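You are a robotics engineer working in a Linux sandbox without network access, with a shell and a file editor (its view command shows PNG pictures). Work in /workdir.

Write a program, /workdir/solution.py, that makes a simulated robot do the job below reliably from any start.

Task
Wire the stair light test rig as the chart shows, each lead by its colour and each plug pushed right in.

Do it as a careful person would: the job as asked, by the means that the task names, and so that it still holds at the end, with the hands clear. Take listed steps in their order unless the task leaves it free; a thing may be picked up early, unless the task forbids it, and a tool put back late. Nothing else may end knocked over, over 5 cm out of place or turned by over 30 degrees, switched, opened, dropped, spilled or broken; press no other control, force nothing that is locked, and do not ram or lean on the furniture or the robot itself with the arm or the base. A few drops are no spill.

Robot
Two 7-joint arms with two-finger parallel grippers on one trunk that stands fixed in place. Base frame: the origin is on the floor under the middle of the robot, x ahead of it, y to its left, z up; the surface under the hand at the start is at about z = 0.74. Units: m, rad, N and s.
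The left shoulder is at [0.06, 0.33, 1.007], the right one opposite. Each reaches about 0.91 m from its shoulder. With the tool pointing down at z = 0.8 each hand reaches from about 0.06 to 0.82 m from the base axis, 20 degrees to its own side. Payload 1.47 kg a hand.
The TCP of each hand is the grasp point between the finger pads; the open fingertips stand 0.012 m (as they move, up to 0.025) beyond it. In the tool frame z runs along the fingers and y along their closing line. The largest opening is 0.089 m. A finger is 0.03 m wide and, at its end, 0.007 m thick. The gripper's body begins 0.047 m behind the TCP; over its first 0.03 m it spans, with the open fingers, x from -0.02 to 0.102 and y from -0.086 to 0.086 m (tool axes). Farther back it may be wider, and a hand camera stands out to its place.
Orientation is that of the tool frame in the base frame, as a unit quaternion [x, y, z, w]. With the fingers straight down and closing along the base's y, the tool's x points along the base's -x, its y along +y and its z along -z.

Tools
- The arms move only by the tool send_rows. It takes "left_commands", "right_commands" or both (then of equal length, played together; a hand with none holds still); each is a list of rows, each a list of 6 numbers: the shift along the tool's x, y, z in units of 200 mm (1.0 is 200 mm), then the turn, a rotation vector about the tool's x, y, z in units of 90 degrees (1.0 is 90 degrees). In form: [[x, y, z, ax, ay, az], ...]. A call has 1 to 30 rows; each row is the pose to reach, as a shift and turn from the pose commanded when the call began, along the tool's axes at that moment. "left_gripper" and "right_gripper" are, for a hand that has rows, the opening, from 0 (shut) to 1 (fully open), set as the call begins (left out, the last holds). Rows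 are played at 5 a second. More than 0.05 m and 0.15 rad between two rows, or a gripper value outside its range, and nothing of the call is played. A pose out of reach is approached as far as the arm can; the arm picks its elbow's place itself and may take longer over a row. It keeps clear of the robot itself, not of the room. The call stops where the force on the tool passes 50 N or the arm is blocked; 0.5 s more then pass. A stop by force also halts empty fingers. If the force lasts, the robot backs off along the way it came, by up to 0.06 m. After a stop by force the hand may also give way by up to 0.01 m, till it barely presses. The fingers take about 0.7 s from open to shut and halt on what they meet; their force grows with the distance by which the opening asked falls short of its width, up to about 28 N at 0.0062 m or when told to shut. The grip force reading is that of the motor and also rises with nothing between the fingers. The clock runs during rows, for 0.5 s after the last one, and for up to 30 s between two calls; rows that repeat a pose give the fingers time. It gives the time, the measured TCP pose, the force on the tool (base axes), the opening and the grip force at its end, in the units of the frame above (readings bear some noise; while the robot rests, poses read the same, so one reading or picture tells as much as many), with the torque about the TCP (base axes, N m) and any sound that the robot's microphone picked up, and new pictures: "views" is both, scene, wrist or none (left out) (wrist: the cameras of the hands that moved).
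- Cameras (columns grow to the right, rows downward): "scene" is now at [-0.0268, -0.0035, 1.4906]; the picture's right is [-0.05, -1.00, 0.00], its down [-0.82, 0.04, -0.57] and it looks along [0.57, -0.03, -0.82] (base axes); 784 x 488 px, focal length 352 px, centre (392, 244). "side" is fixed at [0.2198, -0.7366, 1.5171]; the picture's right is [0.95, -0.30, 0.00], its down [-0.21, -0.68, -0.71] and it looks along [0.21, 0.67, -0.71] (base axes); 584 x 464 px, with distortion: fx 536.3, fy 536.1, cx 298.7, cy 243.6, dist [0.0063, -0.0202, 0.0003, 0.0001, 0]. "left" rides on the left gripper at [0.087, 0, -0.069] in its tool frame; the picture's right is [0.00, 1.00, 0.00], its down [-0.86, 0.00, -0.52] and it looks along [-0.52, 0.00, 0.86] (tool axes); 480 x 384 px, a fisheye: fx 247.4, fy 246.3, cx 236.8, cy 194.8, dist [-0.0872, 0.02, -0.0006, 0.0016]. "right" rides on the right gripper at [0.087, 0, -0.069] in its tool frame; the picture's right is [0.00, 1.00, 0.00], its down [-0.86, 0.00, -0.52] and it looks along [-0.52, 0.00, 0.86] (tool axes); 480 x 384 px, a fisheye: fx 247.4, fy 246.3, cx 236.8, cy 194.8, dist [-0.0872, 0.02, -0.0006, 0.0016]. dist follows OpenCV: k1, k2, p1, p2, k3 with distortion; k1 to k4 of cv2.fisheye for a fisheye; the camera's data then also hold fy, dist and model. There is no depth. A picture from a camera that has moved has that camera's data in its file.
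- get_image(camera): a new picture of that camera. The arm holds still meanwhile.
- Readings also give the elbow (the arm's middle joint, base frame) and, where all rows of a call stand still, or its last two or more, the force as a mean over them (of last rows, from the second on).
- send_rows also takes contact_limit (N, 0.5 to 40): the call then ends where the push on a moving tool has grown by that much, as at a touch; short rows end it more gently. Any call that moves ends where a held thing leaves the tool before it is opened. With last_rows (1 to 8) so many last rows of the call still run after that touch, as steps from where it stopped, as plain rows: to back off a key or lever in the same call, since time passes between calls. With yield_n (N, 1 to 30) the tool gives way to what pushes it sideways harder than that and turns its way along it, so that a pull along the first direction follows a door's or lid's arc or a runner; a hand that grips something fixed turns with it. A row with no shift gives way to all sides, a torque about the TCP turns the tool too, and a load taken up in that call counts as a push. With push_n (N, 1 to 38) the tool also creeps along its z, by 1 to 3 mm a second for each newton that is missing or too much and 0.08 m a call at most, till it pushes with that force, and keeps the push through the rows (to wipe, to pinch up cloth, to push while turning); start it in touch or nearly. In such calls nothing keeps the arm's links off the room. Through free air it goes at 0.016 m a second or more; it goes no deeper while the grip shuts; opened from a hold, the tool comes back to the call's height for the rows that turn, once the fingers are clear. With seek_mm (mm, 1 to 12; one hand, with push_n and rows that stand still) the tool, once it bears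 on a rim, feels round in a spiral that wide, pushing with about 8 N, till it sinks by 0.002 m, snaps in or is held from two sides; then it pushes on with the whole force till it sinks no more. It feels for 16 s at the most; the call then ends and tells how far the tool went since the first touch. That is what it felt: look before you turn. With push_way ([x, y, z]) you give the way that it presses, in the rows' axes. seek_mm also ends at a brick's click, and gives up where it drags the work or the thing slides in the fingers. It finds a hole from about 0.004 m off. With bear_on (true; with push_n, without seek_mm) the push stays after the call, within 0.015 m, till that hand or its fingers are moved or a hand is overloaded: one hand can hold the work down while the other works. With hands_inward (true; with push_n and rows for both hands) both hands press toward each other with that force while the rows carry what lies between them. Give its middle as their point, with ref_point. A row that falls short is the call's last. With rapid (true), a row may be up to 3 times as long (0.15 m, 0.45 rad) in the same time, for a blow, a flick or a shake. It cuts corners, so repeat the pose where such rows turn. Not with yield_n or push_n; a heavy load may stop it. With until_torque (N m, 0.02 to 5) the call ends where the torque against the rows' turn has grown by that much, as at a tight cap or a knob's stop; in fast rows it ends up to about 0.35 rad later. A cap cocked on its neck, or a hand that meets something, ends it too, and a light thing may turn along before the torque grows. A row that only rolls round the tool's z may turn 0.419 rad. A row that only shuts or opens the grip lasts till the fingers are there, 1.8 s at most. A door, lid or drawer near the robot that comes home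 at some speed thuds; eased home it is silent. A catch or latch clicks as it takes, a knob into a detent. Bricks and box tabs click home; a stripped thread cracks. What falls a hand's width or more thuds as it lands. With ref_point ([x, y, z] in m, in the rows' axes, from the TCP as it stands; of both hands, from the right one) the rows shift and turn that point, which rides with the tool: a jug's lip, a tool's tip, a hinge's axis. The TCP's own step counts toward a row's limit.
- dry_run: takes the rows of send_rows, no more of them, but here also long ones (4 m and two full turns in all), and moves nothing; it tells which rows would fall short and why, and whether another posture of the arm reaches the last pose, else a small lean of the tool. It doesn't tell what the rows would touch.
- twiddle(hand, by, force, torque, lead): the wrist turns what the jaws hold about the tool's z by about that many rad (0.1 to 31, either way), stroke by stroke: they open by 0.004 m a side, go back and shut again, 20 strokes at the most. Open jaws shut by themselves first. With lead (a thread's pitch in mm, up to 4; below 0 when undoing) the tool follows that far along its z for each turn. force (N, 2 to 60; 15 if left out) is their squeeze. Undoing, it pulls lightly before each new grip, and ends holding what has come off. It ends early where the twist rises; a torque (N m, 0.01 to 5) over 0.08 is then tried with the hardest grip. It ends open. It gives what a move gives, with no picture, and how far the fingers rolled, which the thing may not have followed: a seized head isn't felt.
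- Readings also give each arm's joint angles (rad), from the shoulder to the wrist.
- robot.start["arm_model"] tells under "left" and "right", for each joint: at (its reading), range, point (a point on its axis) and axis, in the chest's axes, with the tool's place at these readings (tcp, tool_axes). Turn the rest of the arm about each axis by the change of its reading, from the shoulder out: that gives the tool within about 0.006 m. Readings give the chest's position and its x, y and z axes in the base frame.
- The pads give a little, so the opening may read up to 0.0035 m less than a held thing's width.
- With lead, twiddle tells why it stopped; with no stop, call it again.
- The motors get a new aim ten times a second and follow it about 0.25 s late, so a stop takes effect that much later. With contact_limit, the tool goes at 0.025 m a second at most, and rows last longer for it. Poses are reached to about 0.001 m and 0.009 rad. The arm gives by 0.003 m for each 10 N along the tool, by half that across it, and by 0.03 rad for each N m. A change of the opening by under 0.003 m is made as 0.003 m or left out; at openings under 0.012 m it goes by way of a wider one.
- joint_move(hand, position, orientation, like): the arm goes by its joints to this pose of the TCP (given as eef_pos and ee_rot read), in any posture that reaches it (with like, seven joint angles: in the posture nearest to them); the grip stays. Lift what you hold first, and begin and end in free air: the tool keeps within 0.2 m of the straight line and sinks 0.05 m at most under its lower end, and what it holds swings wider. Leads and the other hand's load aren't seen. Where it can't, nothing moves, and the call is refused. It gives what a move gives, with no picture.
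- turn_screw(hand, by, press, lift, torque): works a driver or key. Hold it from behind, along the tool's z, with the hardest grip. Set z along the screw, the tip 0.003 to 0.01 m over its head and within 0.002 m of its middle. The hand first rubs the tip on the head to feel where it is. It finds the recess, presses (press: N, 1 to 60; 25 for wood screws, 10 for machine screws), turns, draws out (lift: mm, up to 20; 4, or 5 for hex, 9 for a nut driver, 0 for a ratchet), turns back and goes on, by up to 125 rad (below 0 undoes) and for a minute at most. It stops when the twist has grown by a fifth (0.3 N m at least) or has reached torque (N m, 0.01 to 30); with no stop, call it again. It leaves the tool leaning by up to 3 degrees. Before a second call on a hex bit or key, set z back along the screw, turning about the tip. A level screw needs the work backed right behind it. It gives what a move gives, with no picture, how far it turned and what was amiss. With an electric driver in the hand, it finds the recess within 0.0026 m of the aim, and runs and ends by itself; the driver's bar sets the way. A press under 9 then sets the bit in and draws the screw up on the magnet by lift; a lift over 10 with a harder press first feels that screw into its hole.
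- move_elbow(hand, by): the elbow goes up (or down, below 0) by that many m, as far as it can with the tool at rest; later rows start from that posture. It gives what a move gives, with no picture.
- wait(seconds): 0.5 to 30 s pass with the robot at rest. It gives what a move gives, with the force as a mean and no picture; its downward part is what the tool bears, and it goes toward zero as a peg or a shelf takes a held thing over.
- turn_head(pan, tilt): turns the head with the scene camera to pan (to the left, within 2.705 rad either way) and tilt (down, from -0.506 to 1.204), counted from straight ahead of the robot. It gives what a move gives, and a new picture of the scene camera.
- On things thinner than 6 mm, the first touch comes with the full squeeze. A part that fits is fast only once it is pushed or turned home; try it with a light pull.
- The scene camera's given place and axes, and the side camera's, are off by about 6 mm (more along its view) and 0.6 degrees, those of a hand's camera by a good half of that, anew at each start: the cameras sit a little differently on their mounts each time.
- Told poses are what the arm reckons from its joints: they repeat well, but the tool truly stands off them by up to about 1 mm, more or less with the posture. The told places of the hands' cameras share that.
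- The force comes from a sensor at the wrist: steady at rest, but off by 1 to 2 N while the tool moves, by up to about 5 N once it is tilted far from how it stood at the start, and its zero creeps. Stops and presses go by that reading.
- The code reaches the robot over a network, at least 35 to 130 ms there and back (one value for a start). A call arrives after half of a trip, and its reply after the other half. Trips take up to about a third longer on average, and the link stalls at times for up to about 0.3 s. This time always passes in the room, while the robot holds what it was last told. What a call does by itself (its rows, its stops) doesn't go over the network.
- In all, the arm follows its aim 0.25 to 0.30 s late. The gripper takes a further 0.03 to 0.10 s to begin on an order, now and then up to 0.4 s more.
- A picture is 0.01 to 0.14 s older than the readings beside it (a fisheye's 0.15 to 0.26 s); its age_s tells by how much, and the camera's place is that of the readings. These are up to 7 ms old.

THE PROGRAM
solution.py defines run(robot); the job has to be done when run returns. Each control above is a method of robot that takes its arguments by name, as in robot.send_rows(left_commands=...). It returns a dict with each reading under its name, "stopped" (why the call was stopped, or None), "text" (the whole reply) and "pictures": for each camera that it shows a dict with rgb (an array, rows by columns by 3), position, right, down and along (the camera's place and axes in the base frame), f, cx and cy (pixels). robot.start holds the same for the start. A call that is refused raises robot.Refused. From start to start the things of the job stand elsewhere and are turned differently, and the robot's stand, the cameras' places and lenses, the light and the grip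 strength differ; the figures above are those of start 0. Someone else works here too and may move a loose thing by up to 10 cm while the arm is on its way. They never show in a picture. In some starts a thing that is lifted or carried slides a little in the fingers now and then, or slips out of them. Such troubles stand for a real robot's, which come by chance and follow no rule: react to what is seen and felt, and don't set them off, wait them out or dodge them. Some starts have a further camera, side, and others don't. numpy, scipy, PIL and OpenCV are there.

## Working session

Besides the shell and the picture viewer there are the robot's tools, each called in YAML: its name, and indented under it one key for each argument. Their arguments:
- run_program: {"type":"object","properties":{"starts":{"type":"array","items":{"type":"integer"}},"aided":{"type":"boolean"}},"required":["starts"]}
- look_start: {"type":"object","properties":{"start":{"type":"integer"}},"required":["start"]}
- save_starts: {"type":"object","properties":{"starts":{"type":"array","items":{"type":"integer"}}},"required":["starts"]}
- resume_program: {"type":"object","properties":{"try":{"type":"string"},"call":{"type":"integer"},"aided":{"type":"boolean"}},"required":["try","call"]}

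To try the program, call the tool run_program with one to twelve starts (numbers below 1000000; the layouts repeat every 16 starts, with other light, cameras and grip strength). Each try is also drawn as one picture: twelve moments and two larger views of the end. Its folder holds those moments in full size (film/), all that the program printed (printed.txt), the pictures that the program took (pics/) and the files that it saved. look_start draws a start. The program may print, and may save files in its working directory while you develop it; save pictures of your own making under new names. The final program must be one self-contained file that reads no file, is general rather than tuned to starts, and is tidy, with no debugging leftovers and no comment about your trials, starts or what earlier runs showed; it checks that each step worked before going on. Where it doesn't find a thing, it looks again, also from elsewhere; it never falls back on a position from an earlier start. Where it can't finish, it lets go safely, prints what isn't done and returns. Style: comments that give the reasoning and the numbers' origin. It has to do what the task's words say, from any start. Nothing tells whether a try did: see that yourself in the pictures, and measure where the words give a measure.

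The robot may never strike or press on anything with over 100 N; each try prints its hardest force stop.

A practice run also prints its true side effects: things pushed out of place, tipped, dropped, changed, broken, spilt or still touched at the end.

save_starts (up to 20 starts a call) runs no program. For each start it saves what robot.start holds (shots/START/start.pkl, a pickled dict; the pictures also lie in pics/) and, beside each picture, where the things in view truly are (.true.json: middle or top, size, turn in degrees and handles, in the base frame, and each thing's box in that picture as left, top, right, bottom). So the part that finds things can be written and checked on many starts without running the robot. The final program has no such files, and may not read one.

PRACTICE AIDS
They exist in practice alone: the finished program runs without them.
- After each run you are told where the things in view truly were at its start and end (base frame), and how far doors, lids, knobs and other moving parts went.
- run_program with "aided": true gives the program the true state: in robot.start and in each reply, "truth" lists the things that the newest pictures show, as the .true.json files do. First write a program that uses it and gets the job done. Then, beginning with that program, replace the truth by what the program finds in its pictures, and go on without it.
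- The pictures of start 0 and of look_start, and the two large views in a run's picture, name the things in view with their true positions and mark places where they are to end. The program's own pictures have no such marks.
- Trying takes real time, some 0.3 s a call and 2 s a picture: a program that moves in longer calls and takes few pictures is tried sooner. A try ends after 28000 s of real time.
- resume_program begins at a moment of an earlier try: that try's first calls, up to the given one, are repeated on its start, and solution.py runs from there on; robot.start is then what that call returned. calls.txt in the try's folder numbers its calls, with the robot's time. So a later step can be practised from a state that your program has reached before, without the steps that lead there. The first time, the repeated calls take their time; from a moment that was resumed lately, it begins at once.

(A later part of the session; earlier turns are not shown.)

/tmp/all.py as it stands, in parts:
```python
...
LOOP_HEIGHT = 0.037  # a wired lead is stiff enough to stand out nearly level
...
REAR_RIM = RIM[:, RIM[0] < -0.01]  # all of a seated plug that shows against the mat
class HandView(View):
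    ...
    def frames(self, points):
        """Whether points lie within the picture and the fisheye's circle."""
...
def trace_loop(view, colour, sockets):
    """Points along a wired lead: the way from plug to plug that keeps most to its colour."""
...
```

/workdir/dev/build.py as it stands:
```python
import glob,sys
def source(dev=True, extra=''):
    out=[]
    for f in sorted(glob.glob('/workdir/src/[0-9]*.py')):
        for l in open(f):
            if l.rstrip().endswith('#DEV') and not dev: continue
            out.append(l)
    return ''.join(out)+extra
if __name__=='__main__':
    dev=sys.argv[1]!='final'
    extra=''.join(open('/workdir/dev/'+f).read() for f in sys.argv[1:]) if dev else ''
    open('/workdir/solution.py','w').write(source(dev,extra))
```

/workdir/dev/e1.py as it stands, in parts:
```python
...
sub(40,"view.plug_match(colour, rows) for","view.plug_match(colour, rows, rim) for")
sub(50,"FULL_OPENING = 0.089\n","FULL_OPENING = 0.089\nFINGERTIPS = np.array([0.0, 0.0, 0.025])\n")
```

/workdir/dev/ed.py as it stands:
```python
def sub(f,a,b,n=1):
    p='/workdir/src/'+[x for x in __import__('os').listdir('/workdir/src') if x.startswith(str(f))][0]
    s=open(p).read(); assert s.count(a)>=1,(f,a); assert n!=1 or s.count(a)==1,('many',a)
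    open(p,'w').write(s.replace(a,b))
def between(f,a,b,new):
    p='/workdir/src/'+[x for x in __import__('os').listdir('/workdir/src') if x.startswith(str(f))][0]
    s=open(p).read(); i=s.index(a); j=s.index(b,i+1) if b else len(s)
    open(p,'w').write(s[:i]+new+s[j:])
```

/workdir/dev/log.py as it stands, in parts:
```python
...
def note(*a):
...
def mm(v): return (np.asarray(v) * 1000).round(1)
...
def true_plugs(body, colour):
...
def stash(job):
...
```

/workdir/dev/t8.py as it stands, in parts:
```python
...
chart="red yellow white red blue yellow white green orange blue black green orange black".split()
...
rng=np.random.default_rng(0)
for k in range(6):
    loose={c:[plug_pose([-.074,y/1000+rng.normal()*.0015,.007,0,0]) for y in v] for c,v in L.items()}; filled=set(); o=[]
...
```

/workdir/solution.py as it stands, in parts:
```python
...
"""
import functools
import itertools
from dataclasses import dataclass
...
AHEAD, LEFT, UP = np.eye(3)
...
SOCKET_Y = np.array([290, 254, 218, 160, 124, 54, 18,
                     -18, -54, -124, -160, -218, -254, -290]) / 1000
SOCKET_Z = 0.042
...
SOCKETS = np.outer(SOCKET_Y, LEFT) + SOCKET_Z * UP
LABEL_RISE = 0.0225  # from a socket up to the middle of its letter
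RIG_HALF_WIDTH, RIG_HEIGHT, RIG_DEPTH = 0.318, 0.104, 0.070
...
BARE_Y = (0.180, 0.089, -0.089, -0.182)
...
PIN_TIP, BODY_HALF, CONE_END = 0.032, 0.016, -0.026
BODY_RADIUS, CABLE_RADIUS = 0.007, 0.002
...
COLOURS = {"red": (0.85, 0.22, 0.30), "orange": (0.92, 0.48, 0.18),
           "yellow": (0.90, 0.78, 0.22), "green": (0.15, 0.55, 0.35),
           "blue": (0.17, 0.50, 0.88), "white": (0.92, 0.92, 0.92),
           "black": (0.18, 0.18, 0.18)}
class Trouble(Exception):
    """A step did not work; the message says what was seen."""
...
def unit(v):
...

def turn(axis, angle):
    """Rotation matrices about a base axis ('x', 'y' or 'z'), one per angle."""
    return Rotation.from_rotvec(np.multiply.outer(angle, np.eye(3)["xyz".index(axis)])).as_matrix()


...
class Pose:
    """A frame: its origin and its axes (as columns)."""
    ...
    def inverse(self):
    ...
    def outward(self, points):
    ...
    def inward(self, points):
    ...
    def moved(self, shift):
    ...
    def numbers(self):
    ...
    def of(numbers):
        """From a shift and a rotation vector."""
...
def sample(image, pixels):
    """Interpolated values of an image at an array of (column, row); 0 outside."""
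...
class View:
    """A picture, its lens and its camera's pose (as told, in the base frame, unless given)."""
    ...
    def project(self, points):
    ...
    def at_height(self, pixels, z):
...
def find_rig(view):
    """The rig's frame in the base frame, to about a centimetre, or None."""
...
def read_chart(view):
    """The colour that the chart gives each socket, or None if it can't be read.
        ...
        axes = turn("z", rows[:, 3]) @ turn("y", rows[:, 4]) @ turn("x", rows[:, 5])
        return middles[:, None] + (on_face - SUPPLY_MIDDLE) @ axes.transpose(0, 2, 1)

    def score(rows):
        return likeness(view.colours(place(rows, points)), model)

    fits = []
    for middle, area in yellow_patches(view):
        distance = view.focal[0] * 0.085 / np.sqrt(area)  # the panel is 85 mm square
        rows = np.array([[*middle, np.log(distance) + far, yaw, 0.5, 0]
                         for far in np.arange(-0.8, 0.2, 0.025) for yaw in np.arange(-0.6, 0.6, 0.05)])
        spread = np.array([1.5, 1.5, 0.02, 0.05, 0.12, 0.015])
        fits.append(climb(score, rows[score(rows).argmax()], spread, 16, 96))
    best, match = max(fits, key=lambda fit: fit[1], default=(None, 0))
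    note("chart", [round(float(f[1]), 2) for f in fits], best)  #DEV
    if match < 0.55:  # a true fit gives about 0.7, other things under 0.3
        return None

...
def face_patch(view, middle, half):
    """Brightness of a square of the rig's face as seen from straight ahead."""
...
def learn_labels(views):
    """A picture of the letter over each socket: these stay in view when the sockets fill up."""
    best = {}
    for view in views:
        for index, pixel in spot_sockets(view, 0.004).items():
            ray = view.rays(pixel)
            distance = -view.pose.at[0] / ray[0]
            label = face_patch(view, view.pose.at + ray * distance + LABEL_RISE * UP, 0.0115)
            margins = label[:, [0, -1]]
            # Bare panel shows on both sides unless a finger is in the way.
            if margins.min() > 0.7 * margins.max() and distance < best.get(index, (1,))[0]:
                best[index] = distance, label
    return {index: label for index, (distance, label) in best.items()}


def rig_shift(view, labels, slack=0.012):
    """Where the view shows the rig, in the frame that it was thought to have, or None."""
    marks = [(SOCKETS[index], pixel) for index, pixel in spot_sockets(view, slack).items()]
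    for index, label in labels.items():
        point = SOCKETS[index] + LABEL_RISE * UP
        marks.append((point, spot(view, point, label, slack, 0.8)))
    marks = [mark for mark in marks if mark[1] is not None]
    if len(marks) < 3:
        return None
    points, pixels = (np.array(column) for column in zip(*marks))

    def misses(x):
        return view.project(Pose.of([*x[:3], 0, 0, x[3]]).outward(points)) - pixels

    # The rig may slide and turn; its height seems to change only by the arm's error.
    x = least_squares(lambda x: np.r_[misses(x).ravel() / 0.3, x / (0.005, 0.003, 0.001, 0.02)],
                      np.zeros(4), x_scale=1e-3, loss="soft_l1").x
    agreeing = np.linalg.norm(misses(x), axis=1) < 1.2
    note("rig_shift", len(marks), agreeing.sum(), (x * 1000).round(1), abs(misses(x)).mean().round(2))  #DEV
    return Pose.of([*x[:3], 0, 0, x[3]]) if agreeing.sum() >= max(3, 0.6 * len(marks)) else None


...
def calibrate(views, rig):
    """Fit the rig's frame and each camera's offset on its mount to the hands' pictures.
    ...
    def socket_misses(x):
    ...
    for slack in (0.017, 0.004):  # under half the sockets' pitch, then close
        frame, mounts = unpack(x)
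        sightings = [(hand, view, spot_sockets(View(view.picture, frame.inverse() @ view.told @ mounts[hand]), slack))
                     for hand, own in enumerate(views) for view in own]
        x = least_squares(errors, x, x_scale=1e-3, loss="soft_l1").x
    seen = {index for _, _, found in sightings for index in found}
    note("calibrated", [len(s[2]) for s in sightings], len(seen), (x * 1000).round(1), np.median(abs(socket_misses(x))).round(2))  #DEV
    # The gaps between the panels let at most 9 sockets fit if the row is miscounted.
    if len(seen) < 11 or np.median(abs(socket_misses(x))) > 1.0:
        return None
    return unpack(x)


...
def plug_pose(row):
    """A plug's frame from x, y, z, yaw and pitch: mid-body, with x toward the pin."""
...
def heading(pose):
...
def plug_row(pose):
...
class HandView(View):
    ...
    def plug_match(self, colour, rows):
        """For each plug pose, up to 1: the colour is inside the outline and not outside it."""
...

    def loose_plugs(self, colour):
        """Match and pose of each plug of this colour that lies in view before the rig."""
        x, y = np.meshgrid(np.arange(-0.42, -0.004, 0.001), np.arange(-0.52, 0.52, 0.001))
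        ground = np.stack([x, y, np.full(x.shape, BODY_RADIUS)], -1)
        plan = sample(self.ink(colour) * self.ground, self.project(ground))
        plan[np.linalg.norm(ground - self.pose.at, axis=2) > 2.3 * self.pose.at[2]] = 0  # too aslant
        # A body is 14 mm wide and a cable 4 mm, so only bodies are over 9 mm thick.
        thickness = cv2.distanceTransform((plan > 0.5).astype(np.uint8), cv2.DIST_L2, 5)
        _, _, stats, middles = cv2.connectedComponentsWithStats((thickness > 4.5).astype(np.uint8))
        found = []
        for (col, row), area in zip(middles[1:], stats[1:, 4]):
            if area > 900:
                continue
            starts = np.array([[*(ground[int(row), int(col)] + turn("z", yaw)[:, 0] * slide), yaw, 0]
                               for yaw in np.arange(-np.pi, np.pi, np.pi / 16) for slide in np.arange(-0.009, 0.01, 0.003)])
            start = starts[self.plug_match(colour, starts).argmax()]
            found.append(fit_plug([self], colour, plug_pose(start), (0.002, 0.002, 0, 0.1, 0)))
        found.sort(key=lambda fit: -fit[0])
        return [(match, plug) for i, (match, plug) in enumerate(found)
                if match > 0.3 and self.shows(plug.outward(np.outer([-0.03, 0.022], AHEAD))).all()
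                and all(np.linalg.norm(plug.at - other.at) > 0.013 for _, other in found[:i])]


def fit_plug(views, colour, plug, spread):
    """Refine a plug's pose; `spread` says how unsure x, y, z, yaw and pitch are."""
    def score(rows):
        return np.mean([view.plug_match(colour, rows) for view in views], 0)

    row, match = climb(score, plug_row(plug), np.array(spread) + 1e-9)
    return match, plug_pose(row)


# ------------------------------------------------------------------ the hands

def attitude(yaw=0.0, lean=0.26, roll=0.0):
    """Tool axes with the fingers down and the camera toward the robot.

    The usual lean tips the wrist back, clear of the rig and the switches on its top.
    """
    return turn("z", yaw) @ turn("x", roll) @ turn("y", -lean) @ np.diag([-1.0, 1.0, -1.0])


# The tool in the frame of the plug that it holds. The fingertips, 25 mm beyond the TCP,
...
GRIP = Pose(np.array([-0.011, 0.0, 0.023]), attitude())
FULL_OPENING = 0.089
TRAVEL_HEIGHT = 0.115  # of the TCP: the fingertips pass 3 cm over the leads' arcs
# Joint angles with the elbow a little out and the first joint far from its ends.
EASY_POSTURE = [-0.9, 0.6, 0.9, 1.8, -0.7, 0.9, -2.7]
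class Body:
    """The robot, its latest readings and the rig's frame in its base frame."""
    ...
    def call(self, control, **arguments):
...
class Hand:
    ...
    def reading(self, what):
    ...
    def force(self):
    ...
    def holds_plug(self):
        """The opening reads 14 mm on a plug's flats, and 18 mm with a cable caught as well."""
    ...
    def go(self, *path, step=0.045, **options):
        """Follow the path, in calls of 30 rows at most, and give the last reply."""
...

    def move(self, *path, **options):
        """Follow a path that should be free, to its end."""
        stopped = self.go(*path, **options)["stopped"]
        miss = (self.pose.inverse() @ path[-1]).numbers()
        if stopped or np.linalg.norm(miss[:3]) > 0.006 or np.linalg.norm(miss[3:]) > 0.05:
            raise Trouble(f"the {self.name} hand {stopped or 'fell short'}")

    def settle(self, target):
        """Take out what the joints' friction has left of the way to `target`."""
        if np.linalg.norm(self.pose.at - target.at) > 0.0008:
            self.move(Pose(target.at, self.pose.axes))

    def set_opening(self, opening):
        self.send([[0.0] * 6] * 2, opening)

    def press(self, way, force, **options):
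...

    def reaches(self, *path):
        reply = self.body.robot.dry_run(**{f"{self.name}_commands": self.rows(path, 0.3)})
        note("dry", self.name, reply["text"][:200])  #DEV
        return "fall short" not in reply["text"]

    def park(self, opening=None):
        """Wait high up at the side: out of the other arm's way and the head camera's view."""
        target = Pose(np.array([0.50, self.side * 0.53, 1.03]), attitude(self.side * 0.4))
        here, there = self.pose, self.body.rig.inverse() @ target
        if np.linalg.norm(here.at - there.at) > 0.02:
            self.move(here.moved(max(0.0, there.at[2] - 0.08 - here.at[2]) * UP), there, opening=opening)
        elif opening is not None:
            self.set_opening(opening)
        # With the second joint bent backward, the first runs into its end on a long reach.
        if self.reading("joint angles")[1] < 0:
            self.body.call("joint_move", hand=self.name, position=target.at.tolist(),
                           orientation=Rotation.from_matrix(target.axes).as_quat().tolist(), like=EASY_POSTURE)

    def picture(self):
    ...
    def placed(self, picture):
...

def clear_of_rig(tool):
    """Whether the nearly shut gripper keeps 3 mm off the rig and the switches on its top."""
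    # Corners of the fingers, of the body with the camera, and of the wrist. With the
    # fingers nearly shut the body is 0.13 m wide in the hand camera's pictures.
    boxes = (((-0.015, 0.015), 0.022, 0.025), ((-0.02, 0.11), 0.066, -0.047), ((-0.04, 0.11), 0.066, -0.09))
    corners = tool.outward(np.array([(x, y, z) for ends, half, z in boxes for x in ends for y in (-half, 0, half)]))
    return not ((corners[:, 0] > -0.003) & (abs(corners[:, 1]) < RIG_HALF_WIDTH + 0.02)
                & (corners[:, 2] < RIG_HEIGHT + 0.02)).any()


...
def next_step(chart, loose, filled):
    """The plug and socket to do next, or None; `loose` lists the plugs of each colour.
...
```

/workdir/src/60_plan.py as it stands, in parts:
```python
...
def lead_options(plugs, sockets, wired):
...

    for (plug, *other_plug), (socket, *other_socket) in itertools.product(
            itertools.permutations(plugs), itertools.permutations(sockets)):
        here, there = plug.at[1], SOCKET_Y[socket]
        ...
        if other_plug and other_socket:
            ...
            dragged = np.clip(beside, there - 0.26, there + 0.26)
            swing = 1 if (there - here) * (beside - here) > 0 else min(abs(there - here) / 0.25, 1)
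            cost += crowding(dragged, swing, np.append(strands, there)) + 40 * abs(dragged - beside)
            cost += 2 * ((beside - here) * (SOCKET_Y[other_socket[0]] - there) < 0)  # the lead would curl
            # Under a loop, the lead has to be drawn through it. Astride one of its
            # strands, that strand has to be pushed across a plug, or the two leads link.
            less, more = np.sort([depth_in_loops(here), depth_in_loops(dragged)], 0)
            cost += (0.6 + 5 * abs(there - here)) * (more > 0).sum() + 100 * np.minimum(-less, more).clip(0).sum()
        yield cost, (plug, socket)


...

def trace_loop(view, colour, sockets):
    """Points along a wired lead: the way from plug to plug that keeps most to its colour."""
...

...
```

View /workdir/v/a.png

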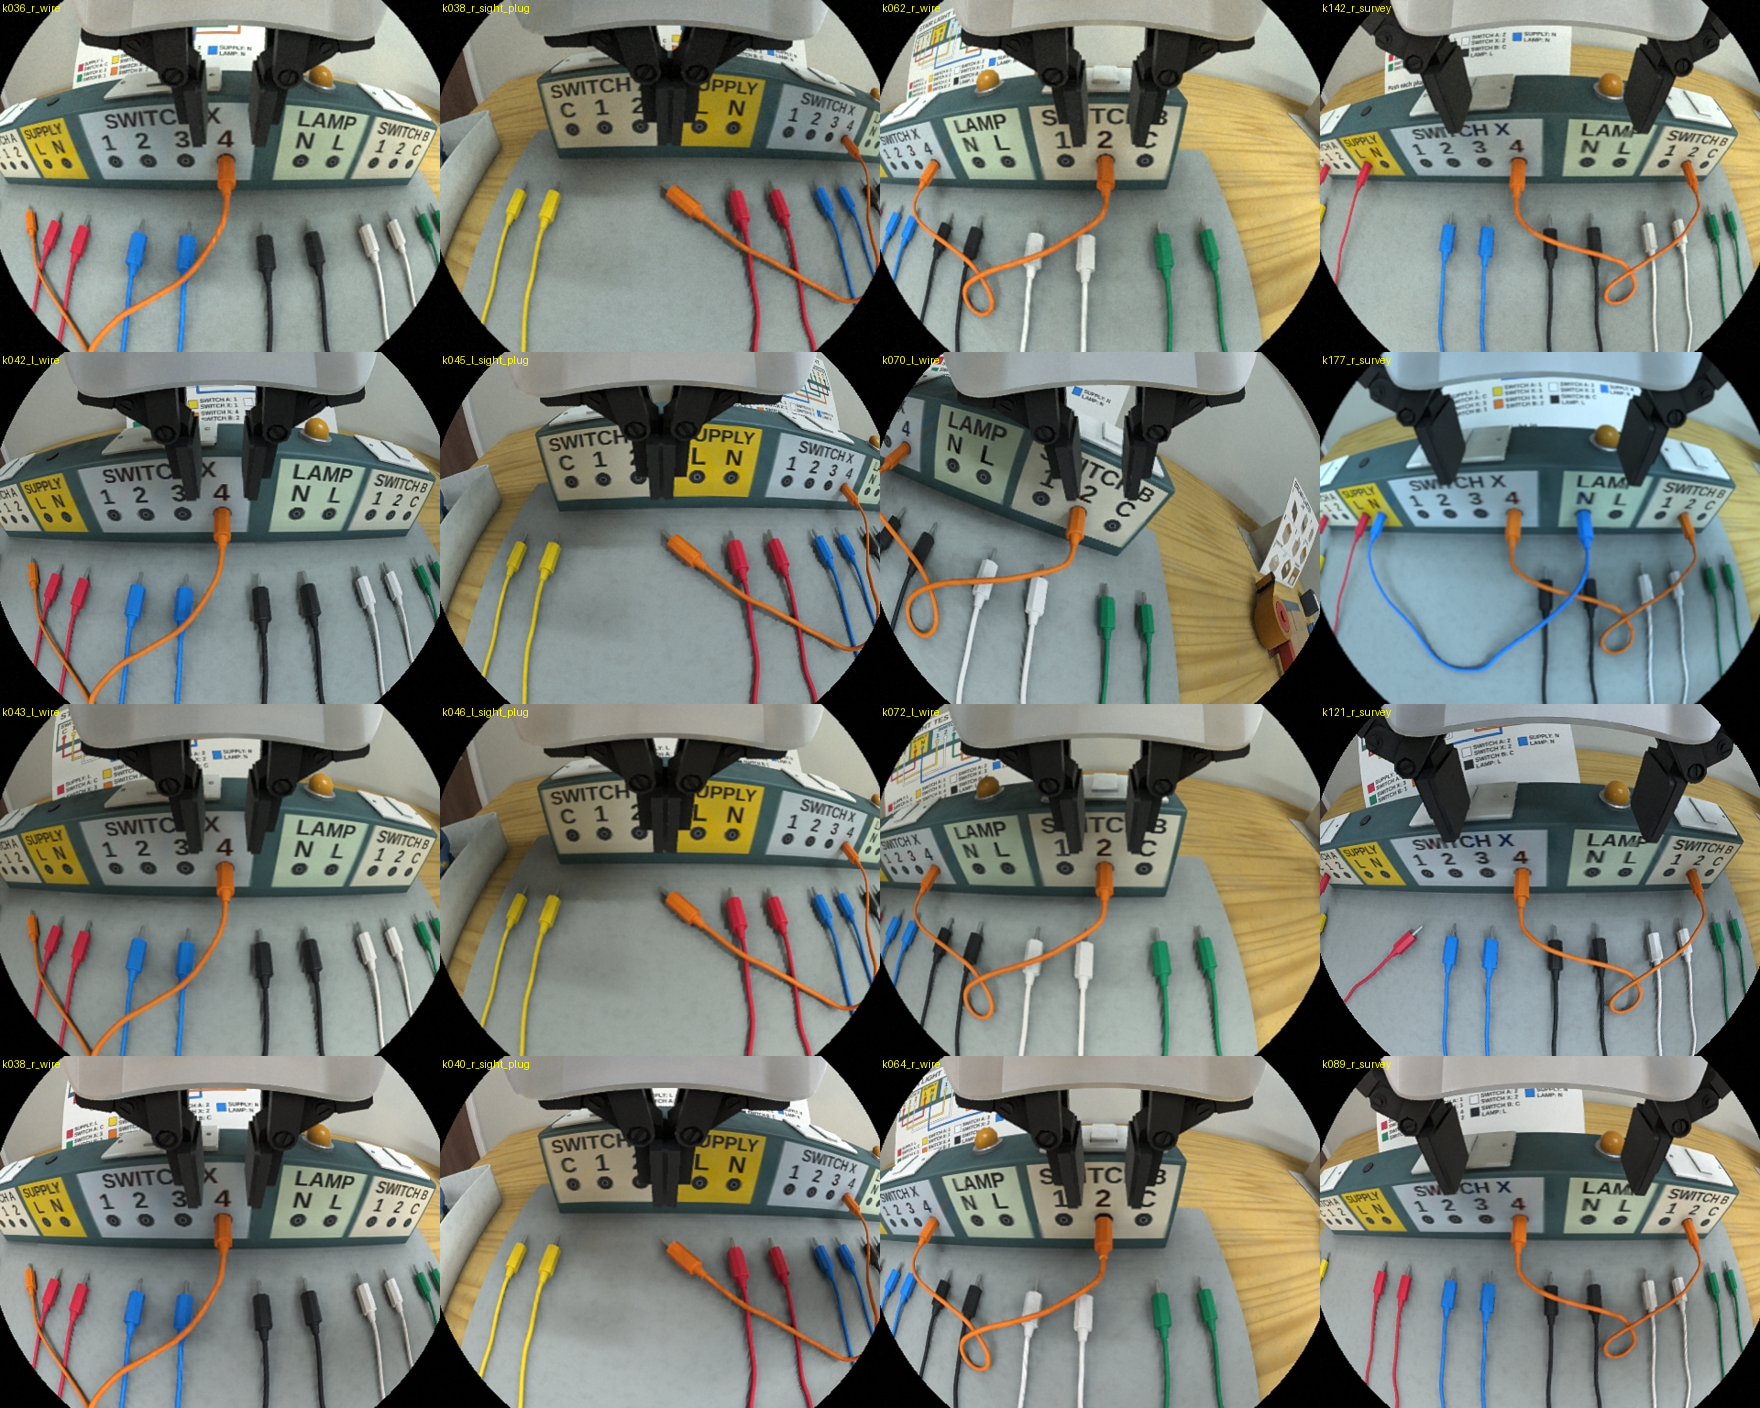

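```bash
cd /workdir/dev; cat > e2.py <<'E'
from ed import *
between(60,"def trace_loop(",None,'''def trace_cable(view, colour, *ends):
    """Points along a raised cable: the way between its two ends that keeps most to its colour."""
    x, y = np.meshgrid(np.arange(CONE_END - BODY_HALF, -0.24, -0.003), np.arange(-0.39, 0.39, 0.003))
    points = np.stack([x, y, np.full(x.shape, LOOP_HEIGHT)], -1).reshape(-1, 3)
    ink = sample(cv2.dilate(view.ink(colour), np.ones((3, 3))), view.project(points))
    cost = np.where(view.frames(points), 1 / (0.03 + ink), 3)  # out of the picture it may run anywhere
    a, b = KDTree(points).query_pairs(0.007, output_type="ndarray").T
    steps = coo_matrix(((cost[a] + cost[b]) * distance(points[a], points[b]), (a, b)), 2 * cost.shape)
    first, last = (distance(points, end).argmin() for end in ends)
    _, before = dijkstra(steps, directed=False, indices=last, return_predecessors=True)
    path = [first]
    while path[-1] != last:
        path.append(before[path[-1]])
    return points[path]


def encloses(loop, point):
    """Whether a point lies between a wired lead and the rig."""
    outline = np.vstack([loop[0] * LEFT, loop, loop[-1] * LEFT])[:, :2]
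    return cv2.pointPolygonTest(outline.astype(np.float32), point[:2].tolist(), False) > 0


def way_in(plug, obstacles, loops):
    """The shift from a plug to where the fingers can come down, and go up again with it.

    Between there and the plug they slide low over the mat and push any cable aside.
    The place has to be outside the `loops`: a plug that came up through one would
    link the two leads, and then might not reach its socket.
    """
    level = turn("z", heading(plug))
    obstacles = (np.reshape(obstacles, (-1, 3)) - plug.at) @ level

    def merit(step):
        # Fingers and plug together cover from 23 mm behind its middle to the pin's tip.
        gaps = abs(obstacles - step - 0.005 * AHEAD)[:, :2] - (0.028, BODY_RADIUS)
        room = gaps.max(1).min(initial=0.008)
        return room - 0.1 * np.linalg.norm(step) - 0.012 * sum(encloses(loop, plug.at + level @ step) for loop in loops)

    steps = [np.array([x, y, 0]) * 0.004 for x in range(-22, 9) for y in range(-15, 16)]
    tool = plug @ GRIP
    return level @ max((step for step in steps if clear_of_rig(tool.moved(level @ step))), key=merit, default=np.zeros(3))


''')
sub(60,"""            cost += 2 * ((beside - here) * (SOCKET_Y[other_socket[0]] - there) < 0)  # the lead would curl
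            # Under a loop, the lead has to be drawn through it. Astride one of its
            # strands, that strand has to be pushed across a plug, or the two leads link.
""","""            cost += 0.7 * passes + 2 * ((beside - here) * (SOCKET_Y[other_socket[0]] - there) < 0)  # it twists
            # A plug under a loop has to be drawn out from there. If the two leads should
            # link, as they tend to astride a strand, that is worse on a long way.
""")
sub(60,"""            swing = 1 if (there - here) * (beside - here) > 0 else min(abs(there - here) / 0.25, 1)
""","""            passes = (there - here) * (beside - here) > 0
            swing = 1 if passes else min(abs(there - here) / 0.25, 1)
""")
sub(20,'''def turn(axis''','''def distance(a, b):
    return np.linalg.norm(a - b, axis=-1)


def turn(axis''')
sub(30,"        distance = view.focal[0] * 0.085","        away = view.focal[0] * 0.085")
sub(30,"np.log(distance) + far","np.log(away) + far")
between(30,"            distance = -view.pose.at[0] / ray[0]","def rig_shift",'''            away = -view.pose.at[0] / ray[0]
            label = face_patch(view, view.pose.at + ray * away + LABEL_RISE * UP, 0.0115)
            margins = label[:, [0, -1]]
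            # Bare panel shows on both sides unless a finger is in the way.
            if margins.min() > 0.7 * margins.max() and away < best.get(index, (1,))[0]:
                best[index] = away, label
    return {index: label for index, (_, label) in best.items()}


''')
sub(30,'''    note("rig_shift", len(marks), agreeing.sum(), (x * 1000).round(1), abs(misses(x)).mean().round(2))  #DEV
    return Pose.of([*x[:3], 0, 0, x[3]]) if agreeing.sum() >= max(3, 0.6 * len(marks)) else None
''','''    note("rig_shift", len(marks), agreeing.sum(), (points[agreeing, 2] > SOCKET_Z).sum(), (x * 1000).round(1), abs(misses(x)).mean().round(2))  #DEV
    # The sockets all look alike: only a letter shows that they aren't miscounted.
    if agreeing.sum() < max(3, 0.6 * len(marks)) or not (points[agreeing, 2] > SOCKET_Z).any():
        return None
    return Pose.of([*x[:3], 0, 0, x[3]])
''')
sub(30,'''    if len(seen) < 11 or np.median(abs(socket_misses(x))) > 1.0:
''','''    if len(seen) < 11 or min(len(found) for _, _, found in sightings) < 4 or np.median(abs(socket_misses(x))) > 1:
''')
between(50,"    def move(self","    def set_opening",'''    def move(self, *path, **options):
        """Follow a path that should be free, to its end."""
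        for leg in (path, path[-1:]):  # after a fast move the arm may still lag
            stopped = self.go(*leg, **options)["stopped"]
            if stopped:
                raise Trouble(stopped)
            miss = (self.pose.inverse() @ path[-1]).numbers()
            if np.linalg.norm(miss[:3]) < 0.006 and np.linalg.norm(miss[3:]) < 0.05:
                return
        raise Trouble(f"the {self.name} hand fell short")

''')
sub(50,"FINGERTIPS = np.array([0.0, 0.0, 0.025])\n","")
sub(50,'''    def reaches(self''','''    def stretch(self, point):
        """How far a point is from this arm's shoulder, seen from above."""
        return distance(self.body.rig.outward(point)[:2], (0.06, self.side * 0.33))

    def reaches(self''')
sub(50,"self.move(here.moved(max(0.0, there.at[2] - 0.08 - here.at[2]) * UP), there, opening=opening)","self.move(here.moved(max(0.0, there.at[2] - 0.08 - here.at[2]) * UP), there, there, opening=opening)")
E
python3 e2.py; cat > ../src/70_job.py <<'E'
# -------------------------------------------------------------------- the job

def seated(socket):
    """The pose of a plug that is right in."""
    return Pose(SOCKETS[socket] - BODY_HALF * AHEAD, np.eye(3))


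class Job:
    def __init__(self, robot):
        self.body = Body(robot)
        self.hands = [Hand(self.body, "left", 1), Hand(self.body, "right", -1)]
        self.head_error = None  # turns the head camera's frame of the rig into the calibrated one
        self.labels = {}
        self.chart = None       # the colour for each socket
        self.loose = {}         # colour: poses of its loose plugs, in the base frame
        self.laid_out = {}      # the same before any was touched
        self.filled = set()     # sockets that hold a plug
        self.home = set()       # those in which it is right in
        self.setbacks = collections.Counter()  # by colour

    def other(self, hand):
        return self.hands[hand is self.hands[0]]

    def nearest_hand(self, point):
        return min(self.hands, key=lambda hand: hand.stretch(point))

    # ---- finding things

    def spot_rig(self):
        """The rig's frame as the head camera sees it."""
        for hand in self.hands:
            hand.park(FULL_OPENING)
        rig = find_rig(View(self.body.call("get_image", camera="scene")["pictures"]["scene"]))
        for pan, tilt in ((0, 0.85), (0.45, 0.8), (-0.45, 0.8)):
            rig = rig or find_rig(View(self.body.call("turn_head", pan=pan, tilt=tilt)["pictures"]["scene"]))
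        if not rig:
            raise Trouble("the rig is nowhere to be seen")
        return rig

    def measure_up(self, back):
        """Calibrate the hands' cameras on the empty rig, from `back` farther off than usual."""
        self.body.rig = self.spot_rig()
        views = [[], []]
        for hand, own in zip(self.hands, views):
            # Two very different views tell a shifted camera from a tilted one.
            for x, y, z, yaw, lean in ((-0.10, 0.17, 0.11, 0.5, 0.15), (-0.12, 0.20, 0.20, 0, 0.05)):
                pose = Pose(np.array([x - back, hand.side * y, z]), attitude(hand.side * yaw, lean))
                hand.move(pose, pose)
                own.append(View(hand.picture()))
        rig, mounts = calibrate(views, self.body.rig) or (None, None)
        if not rig:
            raise Trouble("the hands' cameras don't show the sockets where the head camera does")
        self.head_error, self.body.rig = rig @ self.body.rig.inverse(), rig
        for hand, mount in zip(self.hands, mounts):
            hand.mount = mount
        views = [hand.placed(view.picture) for hand, own in zip(self.hands, views) for view in own]
        self.labels = learn_labels(views)
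        stash(self)  #DEV
        self.take_stock(views)
        self.laid_out = {colour: list(plugs) for colour, plugs in self.loose.items()}

    def study_chart(self):
        """Look over the rig at the chart, which is too small in the head camera's picture."""
        for y, yaw, z in ((0, 0, 0.36), (0.12, 0.25, 0.33), (-0.12, -0.25, 0.33), (0, 0, 0.42)):
            pose = Pose(np.array([0.04, y, z]), attitude(yaw, lean=0.7))
            hand = self.nearest_hand(pose.at)
            self.other(hand).park()
            hand.go(pose, pose)
            self.chart = read_chart(hand.look())
            if self.chart:
                return
        raise Trouble("the chart can't be read")

    def look(self, hand, slack=0.012):
        """A picture, and the rig's shift in it (or None), by which its frame is brought up to date."""
        view = hand.look()
        shift = rig_shift(view, self.labels, slack)
        if shift:
            self.body.rig = self.body.rig @ shift.moved(-shift.at[2] * UP)
            view = hand.placed(view.picture)
        return view, shift

    def take_stock(self, views):
        """Note where the loose plugs lie; tell whether all were found."""
        for colour in COLOURS:
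            taken = [seated(i).at for i in self.filled if self.chart[i] == colour]
            plugs = []
            for _, plug in sorted((fit for view in views for fit in view.loose_plugs(colour, taken)), key=lambda fit: -fit[0]):
                if all(distance(plug.at, other.at) > 0.02 for other in plugs):
                    plugs.append(plug)
            self.loose[colour] = [self.body.rig @ plug for plug in plugs[:2 - len(taken)]]
            note("stock", colour, [mm(plug_row(p)) for p in plugs])  #DEV
        return sum(map(len, self.loose.values())) + len(self.filled) == len(SOCKETS)

    def overview(self, x, spread, slack=0.012):
        """Steep views along the rig, each with the rig's shift in it."""
        for hand in sorted(self.hands, key=lambda hand: hand.pose.at[2]):
            self.other(hand).park()
            for y in spread:
                pose = Pose(np.array([x, hand.side * y, 0.16]), attitude(lean=0.08))
                hand.go(pose, pose, opening=FULL_OPENING)
                yield self.look(hand, slack)

    def survey(self):
        """See anew where the rig stands, which plugs are in it and where the others lie."""
        rig = self.head_error @ self.spot_rig()
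        note("head says", mm((self.body.rig.inverse() @ rig).numbers()))  #DEV
        if distance(rig.outward(SOCKETS), self.body.rig.outward(SOCKETS)).max() > 0.012:
            self.body.rig = rig
        views, shifts = zip(*self.overview(-0.05, (0.08, 0.24), slack=0.017))
        if not any(shifts):
            raise Trouble("the hands' cameras don't show the rig where the head camera does")
        for socket in sorted(self.filled):
            self.check_socket(min(views, key=lambda view: distance(view.pose.at, SOCKETS[socket])), socket)
        if not self.take_stock(views):
            self.take_stock([*views, *(view for view, _ in self.overview(-0.13, (0.02, 0.18, 0.34)))])

    def check_socket(self, view, socket):
        """How far the plug stands out of its socket; the books are corrected by what is seen."""
        match, plug = fit_plug([view], self.chart[socket], seated(socket), (0.003, 0.001, 0, 0.02, 0), REAR_RIM)
        gap = seated(socket).at[0] - plug.at[0] + 0.0015  # the plug's shaded back looks that much shorter
        note("socket", self.chart[socket], round(match, 2), mm(gap))  #DEV
        if match < 0.5 or distance(plug.at, seated(socket).at) > 0.016:
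            self.filled.discard(socket)
        if gap > 0.0035 or socket not in self.filled:  # before its snap, a plug stands out by 4 to 5 mm
            self.home.discard(socket)
        return gap

    def sight_plug(self, hand, colour, plug):
        """Find a plug anew and measure it from two sides; gives the last view and its pose."""
        pictures = []
        for aside in (0.06 * hand.side, 0):
            tool = plug_pose([*plug.at, np.clip(heading(plug), -0.6, 0.6), 0]) @ GRIP.moved(aside * LEFT)
            tool.at = np.array([min(tool.at[0], -0.07), tool.at[1], TRAVEL_HEIGHT])
            hand.go(tool, tool, opening=0.0)
            view, _ = self.look(hand)
            found = view.loose_plugs(colour, [seated(i).at for i in self.filled])
            note("found", [(round(float(m), 2), mm(plug_row(p))) for m, p in found], true_plugs(self.body, colour))  #DEV
            if not found:
                raise Trouble(f"the {colour} plug is not where it was")
            plug = max(found, key=lambda fit: fit[0] - 10 * distance(fit[1].at, plug.at))[1]
            pictures.append(view.picture)
        match, seen = triangulate([hand.placed(pictures[0]), view], colour, plug)
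        note("two sides", round(match, 2), mm(plug_row(seen)))  #DEV
        # Most plugs lie flat on the mat, and then the single view is the more exact.
        return view, seen if seen.at[2] > 0.013 or abs(plug_row(seen)[4]) > 0.25 else plug

    # ---- handling a plug

    def plan_pick(self, hand, colour, plug, view):
        """The grip, the tool's pose for it and the shift to its way in; None if this hand can't."""
        ends = collections.defaultdict(list)
        obstacles, loops = [], []
        for socket in self.filled:
            ends[self.chart[socket]].append(seated(socket).outward(CONE_END * AHEAD))
            obstacles += [SOCKETS[socket] - (x, y, 0) for x in (0, 0.02, 0.04) for y in (-BODY_RADIUS, BODY_RADIUS)]
        for name, points in ends.items():
            if len(points) == 2:
                loops.append(trace_cable(view, name, *points))
                obstacles += list(loops[-1])
            elif name == colour:  # near the loose plug, its own cable is down on the mat
                cable = trace_cable(view, name, *points, view.at_height(view.project(plug.at), LOOP_HEIGHT))
                obstacles += list(cable[:-22])
        # The cable of a plug that has been carried before already lies on top of the loops.
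        untouched = any(distance(self.body.rig.inward(first.at), plug.at) < 0.08 for first in self.laid_out[colour])
        shift = way_in(plug, obstacles, loops if untouched else [])
        note("way in", mm(shift))  #DEV
        for grip, tool in grips(plug):
            if clear_of_rig(tool) and hand.reaches(tool.moved(shift + 0.06 * UP), tool.moved(shift), tool):
                return grip, tool, shift
        return None

    def pick(self, hand, colour, plug, tool, shift):
        low = tool.moved(0.016 * UP)  # the fingertips pass over plugs and under no raised cable
        entry = low.moved(shift)
        hand.move(entry.moved(0.045 * UP))
        hand.move(entry, low, step=0.005, contact_limit=5)
        hand.move(low, low, opening=0.028)
        match, seen = fit_plug([hand.look()], colour, plug, (0.002, 0.002, 0, 0.05, 0))
        note("low", round(match, 2), mm(plug_row(plug.inverse() @ seen)))  #DEV
        hand.move(tool, step=0.003, contact_limit=8)
        hand.set_opening(0.0)
        if not hand.holds_plug():
            raise Trouble(f"the fingers shut to {1000 * hand.reading('width'):.0f} mm, not on the {colour} plug alone")
        hand.look()  #DEV
        hand.move(low, entry, contact_limit=6)

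    def insert(self, hand, colour, socket, grip):
        lifted = hand.pose.moved((CARRY_HEIGHT - hand.pose.at[2]) * UP)
        # Rolling about the plug lengthens the reach.
        homes = (Pose(seated(socket).at, turn("x", -hand.side * roll)) @ grip for roll in (0, 0.2, 0.35, 0.5))
        home = next((home for home in homes if clear_of_rig(home) and hand.reaches(lifted, home.moved(0.025 * AHEAD))), None)
        if not home:
            raise Trouble(f"the {hand.name} hand can't bring the {colour} plug to its socket as it holds it")
        front = home.moved(-0.028 * AHEAD)  # the pin's tip is then 12 mm off the face
        hand.move(lifted, home.moved([-0.045, 0, 0.035]), front.moved(0.025 * UP), front, contact_limit=6)
        view, shift = self.look(hand)
        match, seen = fit_plug([view], colour, hand.pose @ grip.inverse(), (0.002, 0.001, 0, 0.02, 0))  #DEV
        note("front", round(match, 2), mm(plug_row(grip @ hand.pose.inverse() @ seen)), true_plugs(self.body, colour), mm((hand.pose @ grip.inverse()).outward(0.003 * AHEAD)))  #DEV
        if not shift:  # a rolled gripper may hide the face
            aside = Pose(front.at + (-0.04, hand.side * 0.06, 0.035), attitude())
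            hand.go(front.moved(0.03 * UP), aside, contact_limit=6)
            view, shift = self.look(hand)
            if not shift:
                raise Trouble("the rig is not where it was")
            hand.move(front.moved(0.03 * UP), front, contact_limit=6)
        if not hand.holds_plug():
            raise Trouble(f"the {colour} plug slipped out of the fingers")
        home = home.moved(0.7 * shift.at[2] * UP)
        hand.go(home.moved(-0.02 * AHEAD), step=0.003, contact_limit=6)
        reply = hand.go(home, step=0.0015, contact_limit=6)
        touch = hand.pose.at[0]
        if touch < home.at[0] - 0.011:
            reply = hand.press(AHEAD, 8, seek_mm=7)
            if hand.pose.at[0] < min(home.at[0] - 0.011, touch + 0.0035):
                raise Trouble(f"the {colour} plug did not find its hole")
        self.filled.add(socket)
        if "snap" in reply["text"] or self.push(hand, home, 19 - 17 * abs(SOCKET_Y[socket])):
            self.home.add(socket)
        self.let_go(hand)

    def push(self, hand, home, limit):
        snapped = False
        for _ in range(16):
            if snapped or -hand.force[0] > limit or hand.pose.at[0] > home.at[0] + 0.004:
                break
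            snapped = "snap" in hand.go(hand.pose.moved(0.002 * AHEAD))["text"]
        hand.go(hand.pose.moved(0.0003 * hand.force[0] * AHEAD))
        return snapped

    def steady(self, helper, socket):
        """Bear down on a bare place of the rig's top, as near the socket as leaves room for both hands."""
        spots = sorted((y for y in BARE_Y if helper.side * (y - SOCKET_Y[socket]) > 0.19), key=lambda y: helper.side * y)
        for y, lean in itertools.product(spots, (0.35, 0.55, 0.7)):
            axes = attitude(-helper.side * 0.35, lean)
            tool = Pose(np.array([0.028, y, RIG_HEIGHT]) - axes @ (0.015, 0, 0.025), axes)
            if helper.reaches(tool.moved(0.08 * UP), tool.moved(0.01 * AHEAD)):
                helper.move(tool.moved(0.08 * UP), tool.moved(0.012 * UP), opening=0.0)
                if not helper.go(tool.moved(-0.008 * UP), step=0.002, contact_limit=4)["stopped"]:
                    return False
                helper.press(unit(np.array([-0.4, 0.15 * helper.side, -1])), 32, bear_on=True)
                return helper.force[2] > 15
        return False

    def press_home(self, socket):
        hand, helper = self.hands[::1 if SOCKET_Y[socket] > 0 else -1]
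        helper.park()
        home = (seated(socket) @ GRIP).moved(-0.005 * UP)
        over = home.moved([-0.015, 0, 0.085])
        hand.move(over, over, opening=0.026)
        view, shift = self.look(hand)
        if not shift:
            raise Trouble("the rig is not where it was")
        tool = home.moved(-np.clip(self.check_socket(view, socket), 0.003, 0.011) * AHEAD)
        if socket not in self.filled:
            raise Trouble(f"the {self.chart[socket]} plug is no longer in its socket")
        hand.move(tool.moved(0.035 * UP))
        hand.move(tool, step=0.003, contact_limit=5)
        hand.set_opening(0.0)
        if hand.holds_plug() and self.steady(helper, socket) and self.push(hand, home, 34):
            self.home.add(socket)
        helper.park()
        self.let_go(hand)
        if socket not in self.home:
            raise Trouble(f"the {self.chart[socket]} plug did not snap home")

    def let_go(self, hand):
        hand.set_opening(max(0.024, min(hand.reading("width") + 0.008, FULL_OPENING)))
        tool = hand.pose
        out = tool.moved(-0.02 * tool.axes[:, 2])
        hand.go(out, out.moved(max(TRAVEL_HEIGHT + 0.02 - out.at[2], 0) * UP), step=0.02)

    def put_down(self, hand, grip, near):
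        """Lay the held plug straight on the mat, in a free place as close as may be to y = `near`."""
        taken = [self.body.rig.inward(plug.at)[1] for plugs in self.loose.values() for plug in plugs]
        places = near + np.arange(-0.1, 0.1, 0.004)
        room = abs(places[:, None] - np.r_[taken, SOCKET_Y[sorted(self.filled)], -0.39, 0.39]).min(1).clip(0, 0.04)
        y = places[(room * (abs(places) < 0.36) - 0.15 * abs(places - near)).argmax()]
        tool = Pose(np.array([-0.08, y, BODY_RADIUS]), np.eye(3)) @ grip
        clear = hand.pose.moved(min(-0.06 - hand.pose.at[0], 0) * AHEAD)
        for path in ([clear, clear.moved((CARRY_HEIGHT - clear.at[2]) * UP), tool.moved(0.07 * UP)], [tool]):
            hand.go(*path, contact_limit=6)

    def wire(self, plug, socket):
        """Take a loose plug and push it into its socket."""
        colour = self.chart[socket]
        self.loose[colour].sort(key=lambda other: distance(other.at, self.body.rig.outward(plug.at)))
        # Rolling the hand about the plug adds about 6 cm to its reach at the socket.
        for hand in sorted(self.hands, key=lambda hand: max(hand.stretch(plug.at), hand.stretch(SOCKETS[socket]) - 0.08)):
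            self.other(hand).park()
            view, plug = self.sight_plug(hand, colour, plug)
            plan = self.plan_pick(hand, colour, plug, view)
            if plan:
                break
        else:
            raise Trouble(f"neither hand can get at the {colour} plug")
        grip, tool, shift = plan
        self.pick(hand, colour, plug, tool, shift)
        del self.loose[colour][0]
        try:
            self.insert(hand, colour, socket, grip)
        except Trouble:
            if hand.holds_plug() and socket not in self.filled:
                self.put_down(hand, grip, (plug.at[1] + SOCKET_Y[socket]) / 2)
            raise
        self.check_socket(self.look(hand)[0], socket)
        note("done", socket in self.home, true_plugs(self.body, colour))  #DEV
        if socket not in self.filled:
            raise Trouble(f"the {colour} plug did not stay in its socket")

    # ---- the whole

    def wire_all(self):
        """Go on till no plug is left that is worth trying."""
        while True:
            hopeful = [colour for colour in COLOURS if self.setbacks[colour] < SETBACKS_PER_LEAD]
            started = [socket for socket in self.filled - self.home if self.chart[socket] in hopeful]
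            loose = {colour: [self.body.rig.inverse() @ plug for plug in self.loose[colour]] for colour in hopeful}
            plug, socket = (None, started[0]) if started else next_step(self.chart, loose, self.filled) or (None, None)
            if socket is None:
                return
            note("=========", self.chart[socket], mm(plug.at) if plug else "press", mm(SOCKET_Y[socket]))  #DEV
            try:
                self.wire(plug, socket) if plug else self.press_home(socket)
            except Trouble:
                self.setbacks[self.chart[socket]] += 1
                raise

    def work(self):
        for attempt in range(ROUNDS):
            try:
                if not self.labels:
                    self.measure_up(0.015 * (attempt % 3))
                elif self.chart:
                    self.survey()
                if len(self.home) == len(SOCKETS):
                    break
                if not self.chart:
                    self.study_chart()
                self.wire_all()
            except Trouble as trouble:
                print(f"Looking again: {trouble}.")
                note("TROUBLE", trouble)  #DEV
                for hand in self.hands:
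                    if hand.pose.at[2] < 0.15:
                        hand.look()  #DEV
                        self.let_go(hand)
        for hand in self.hands:
            hand.park()
        print("home", len(self.home))


ROUNDS, SETBACKS_PER_LEAD = 6, 3


def run(robot):
    Job(robot).work()
E
cat > e3.py <<'E'
from ed import *
sub(40,'''    def loose_plugs(self, colour):
        """Match and pose of each plug of this colour that lies in view before the rig."""
''','''    def loose_plugs(self, colour, seated):
        """Match and pose of each plug of this colour in view, but for those at the `seated` places."""
''')
sub(40,'''            if area > 900:
                continue
            starts = np.array([[*(ground[int(row), int(col)] + turn''','''            middle = ground[int(row), int(col)]
            if area > 900 or any(distance(self.at_height(self.project(at), BODY_RADIUS), middle) < 0.02 for at in seated):
                continue
            starts = np.array([[*(middle + turn''')
sub(40,'''    return match, plug_pose(row)

''','''    return match, plug_pose(row)


def triangulate(views, colour, plug):
    """Match and full pose of a plug that the last view shows as if it lay flat at `plug`."""
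    pixel = views[-1].project(plug.at)
    rows = np.array([[*views[-1].at_height(pixel, z), heading(plug) + yaw, pitch]
                     for z in np.arange(BODY_RADIUS, 0.07, 0.002)
                     for yaw in np.arange(-0.3, 0.31, 0.1) for pitch in np.arange(-0.6, 1, 0.15)])
    start = rows[np.sum([view.plug_match(colour, rows) for view in views], 0).argmax()]
    return fit_plug(views, colour, plug_pose(start), (0.002, 0.001, 0.002, 0.05, 0.08))

''')
sub(50,"TRAVEL_HEIGHT = 0.115  # of the TCP: the fingertips pass 3 cm over the leads' arcs\n","# Heights of the TCP at which the fingertips pass 5 cm and a held plug 3 cm over the wired leads.\nTRAVEL_HEIGHT, CARRY_HEIGHT = 0.115, 0.1\n")
sub(50,'''def clear_of_rig(tool):''','''def grips(plug):
    """Ways to take a plug, best first: the tool's pose in the plug's frame and in the rig's."""
    *_, yaw, pitch = plug_row(plug)
    # The hand follows half of a plug's pitch now and the other half when it levels it.
    upright = Pose(np.zeros(3), turn("y", -pitch / 2)) @ GRIP
    # The wrist need not turn all the way: the closing fingers straighten the plug.
    for short in (0, 0.2, 0.4):
        yield upright, plug_pose([*plug.at, yaw - np.sign(yaw) * short, pitch]) @ upright


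def clear_of_rig(tool):''')
E
python3 e3.py; python3 build.py log.py; python3 -m pyflakes ../solution.py 2>&1 | head; python3 t8.py
```

```text
python3.13: No module named pyflakes
ora239>-54 red129>290 whi-238>18 bla-132>-290 yel302>254 blu24>124 gre-305>-218 0.1
ora237>-54 red131>290 whi-238>18 bla-129>-290 blu22>124 gre-303>-218 yel301>254 0.1
ora236>-54 red130>290 whi-236>18 bla-130>-290 blu22>124 gre-304>-218 yel302>254 0.1
ora238>-54 red132>290 whi-237>18 bla-132>-290 blu25>124 gre-304>-218 yel303>254 0.1
ora236>-54 red129>290 whi-236>18 yel303>254 bla-130>-290 blu25>124 gre-301>-218 0.1
whi-239>18 bla-127>-290 ora240>-54 red133>290 blu21>124 gre-303>-218 yel303>254 0.1
```

```bash
cd /workdir/dev; python3 - <<'E'
from ed import *
sub(60,"cost += (0.6 + 5 * abs(there - here)) * (more > 0).sum() + 100 * np.minimum(-less, more).clip(0).sum()","cost += ((30 * more + 3 * abs(there - here)) * (more > 0) + 100 * np.minimum(-less, more).clip(0)).sum()")
sub(60,"cost += 0.7 * passes + 2 * ((beside - here) * (SOCKET_Y[other_socket[0]] - there) < 0)  # it twists","cost += 0.7 * passes + 0.7 * ((beside - there) * (SOCKET_Y[other_socket[0]] - there) < 0)  # twists")
sub(10,"import functools\n","import collections\nimport functools\n")
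E
sed -i 's/range(6)/range(12)/' t8.py; python3 t8.py | sed -E 's/[0-9]>/>/g' | sort | uniq -c; cat > lint.py <<'E'
import ast,builtins,sys
s=open('/workdir/solution.py').read(); t=ast.parse(s)
st={n.id for n in ast.walk(t) if isinstance(n,ast.Name) and not isinstance(n.ctx,ast.Load)}|{n.name for n in ast.walk(t) if isinstance(n,(ast.FunctionDef,ast.ClassDef,ast.ExceptHandler))}|{n.arg for n in ast.walk(t) if isinstance(n,ast.arg)}|{(n.asname or n.name) for n in ast.walk(t) if isinstance(n,ast.alias)}
ld={n.id for n in ast.walk(t) if isinstance(n,ast.Name) and isinstance(n.ctx,ast.Load)}; at={n.attr for n in ast.walk(t) if isinstance(n,ast.Attribute)}
print('undefined',ld-st-set(dir(builtins))); print('unused',st-ld-at-{None,'_','run','__init__','__matmul__'}); print('longest',max(map(len,s.split('\n'))),'lines',s.count('\n'))
E
python3 build.py log.py; python3 lint.py
```

```text
      1 bla-12>-290 ora23>-54 red12>290 blu2>124 whi-19>18 gre-30>-218 yel30>254 0.1
      1 bla-12>-290 ora23>-54 red13>290 blu-2>-124 whi-19>18 gre-30>-218 yel30>254 0.1
      1 bla-12>-290 ora23>-54 red13>290 blu2>124 whi-19>18 gre-30>-218 yel30>254 0.1
      3 bla-13>-290 ora23>-54 red12>290 blu2>124 whi-19>18 gre-30>-218 yel30>254 0.1
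      1 bla-13>-290 ora23>-54 red12>290 blu2>124 yel30>254 whi-19>18 gre-30>-218 0.1
      2 bla-13>-290 ora23>-54 red13>290 blu2>124 whi-19>18 gre-30>-218 yel30>254 0.1
      1 whi-19>18 bla-12>-290 ora23>-54 red13>290 blu1>124 gre-30>-218 yel30>254 0.1
      1 whi-19>18 bla-12>-290 ora23>-54 red13>290 blu2>124 gre-30>-218 yel30>254 0.1
      1 whi-19>18 bla-12>-290 ora24>-54 red13>290 blu2>124 gre-30>-218 yel30>254 0.1
undefined set()
unused {'PIN_TIP', 'wrap', 'RIG_DEPTH'}
longest 304 lines 1246
```

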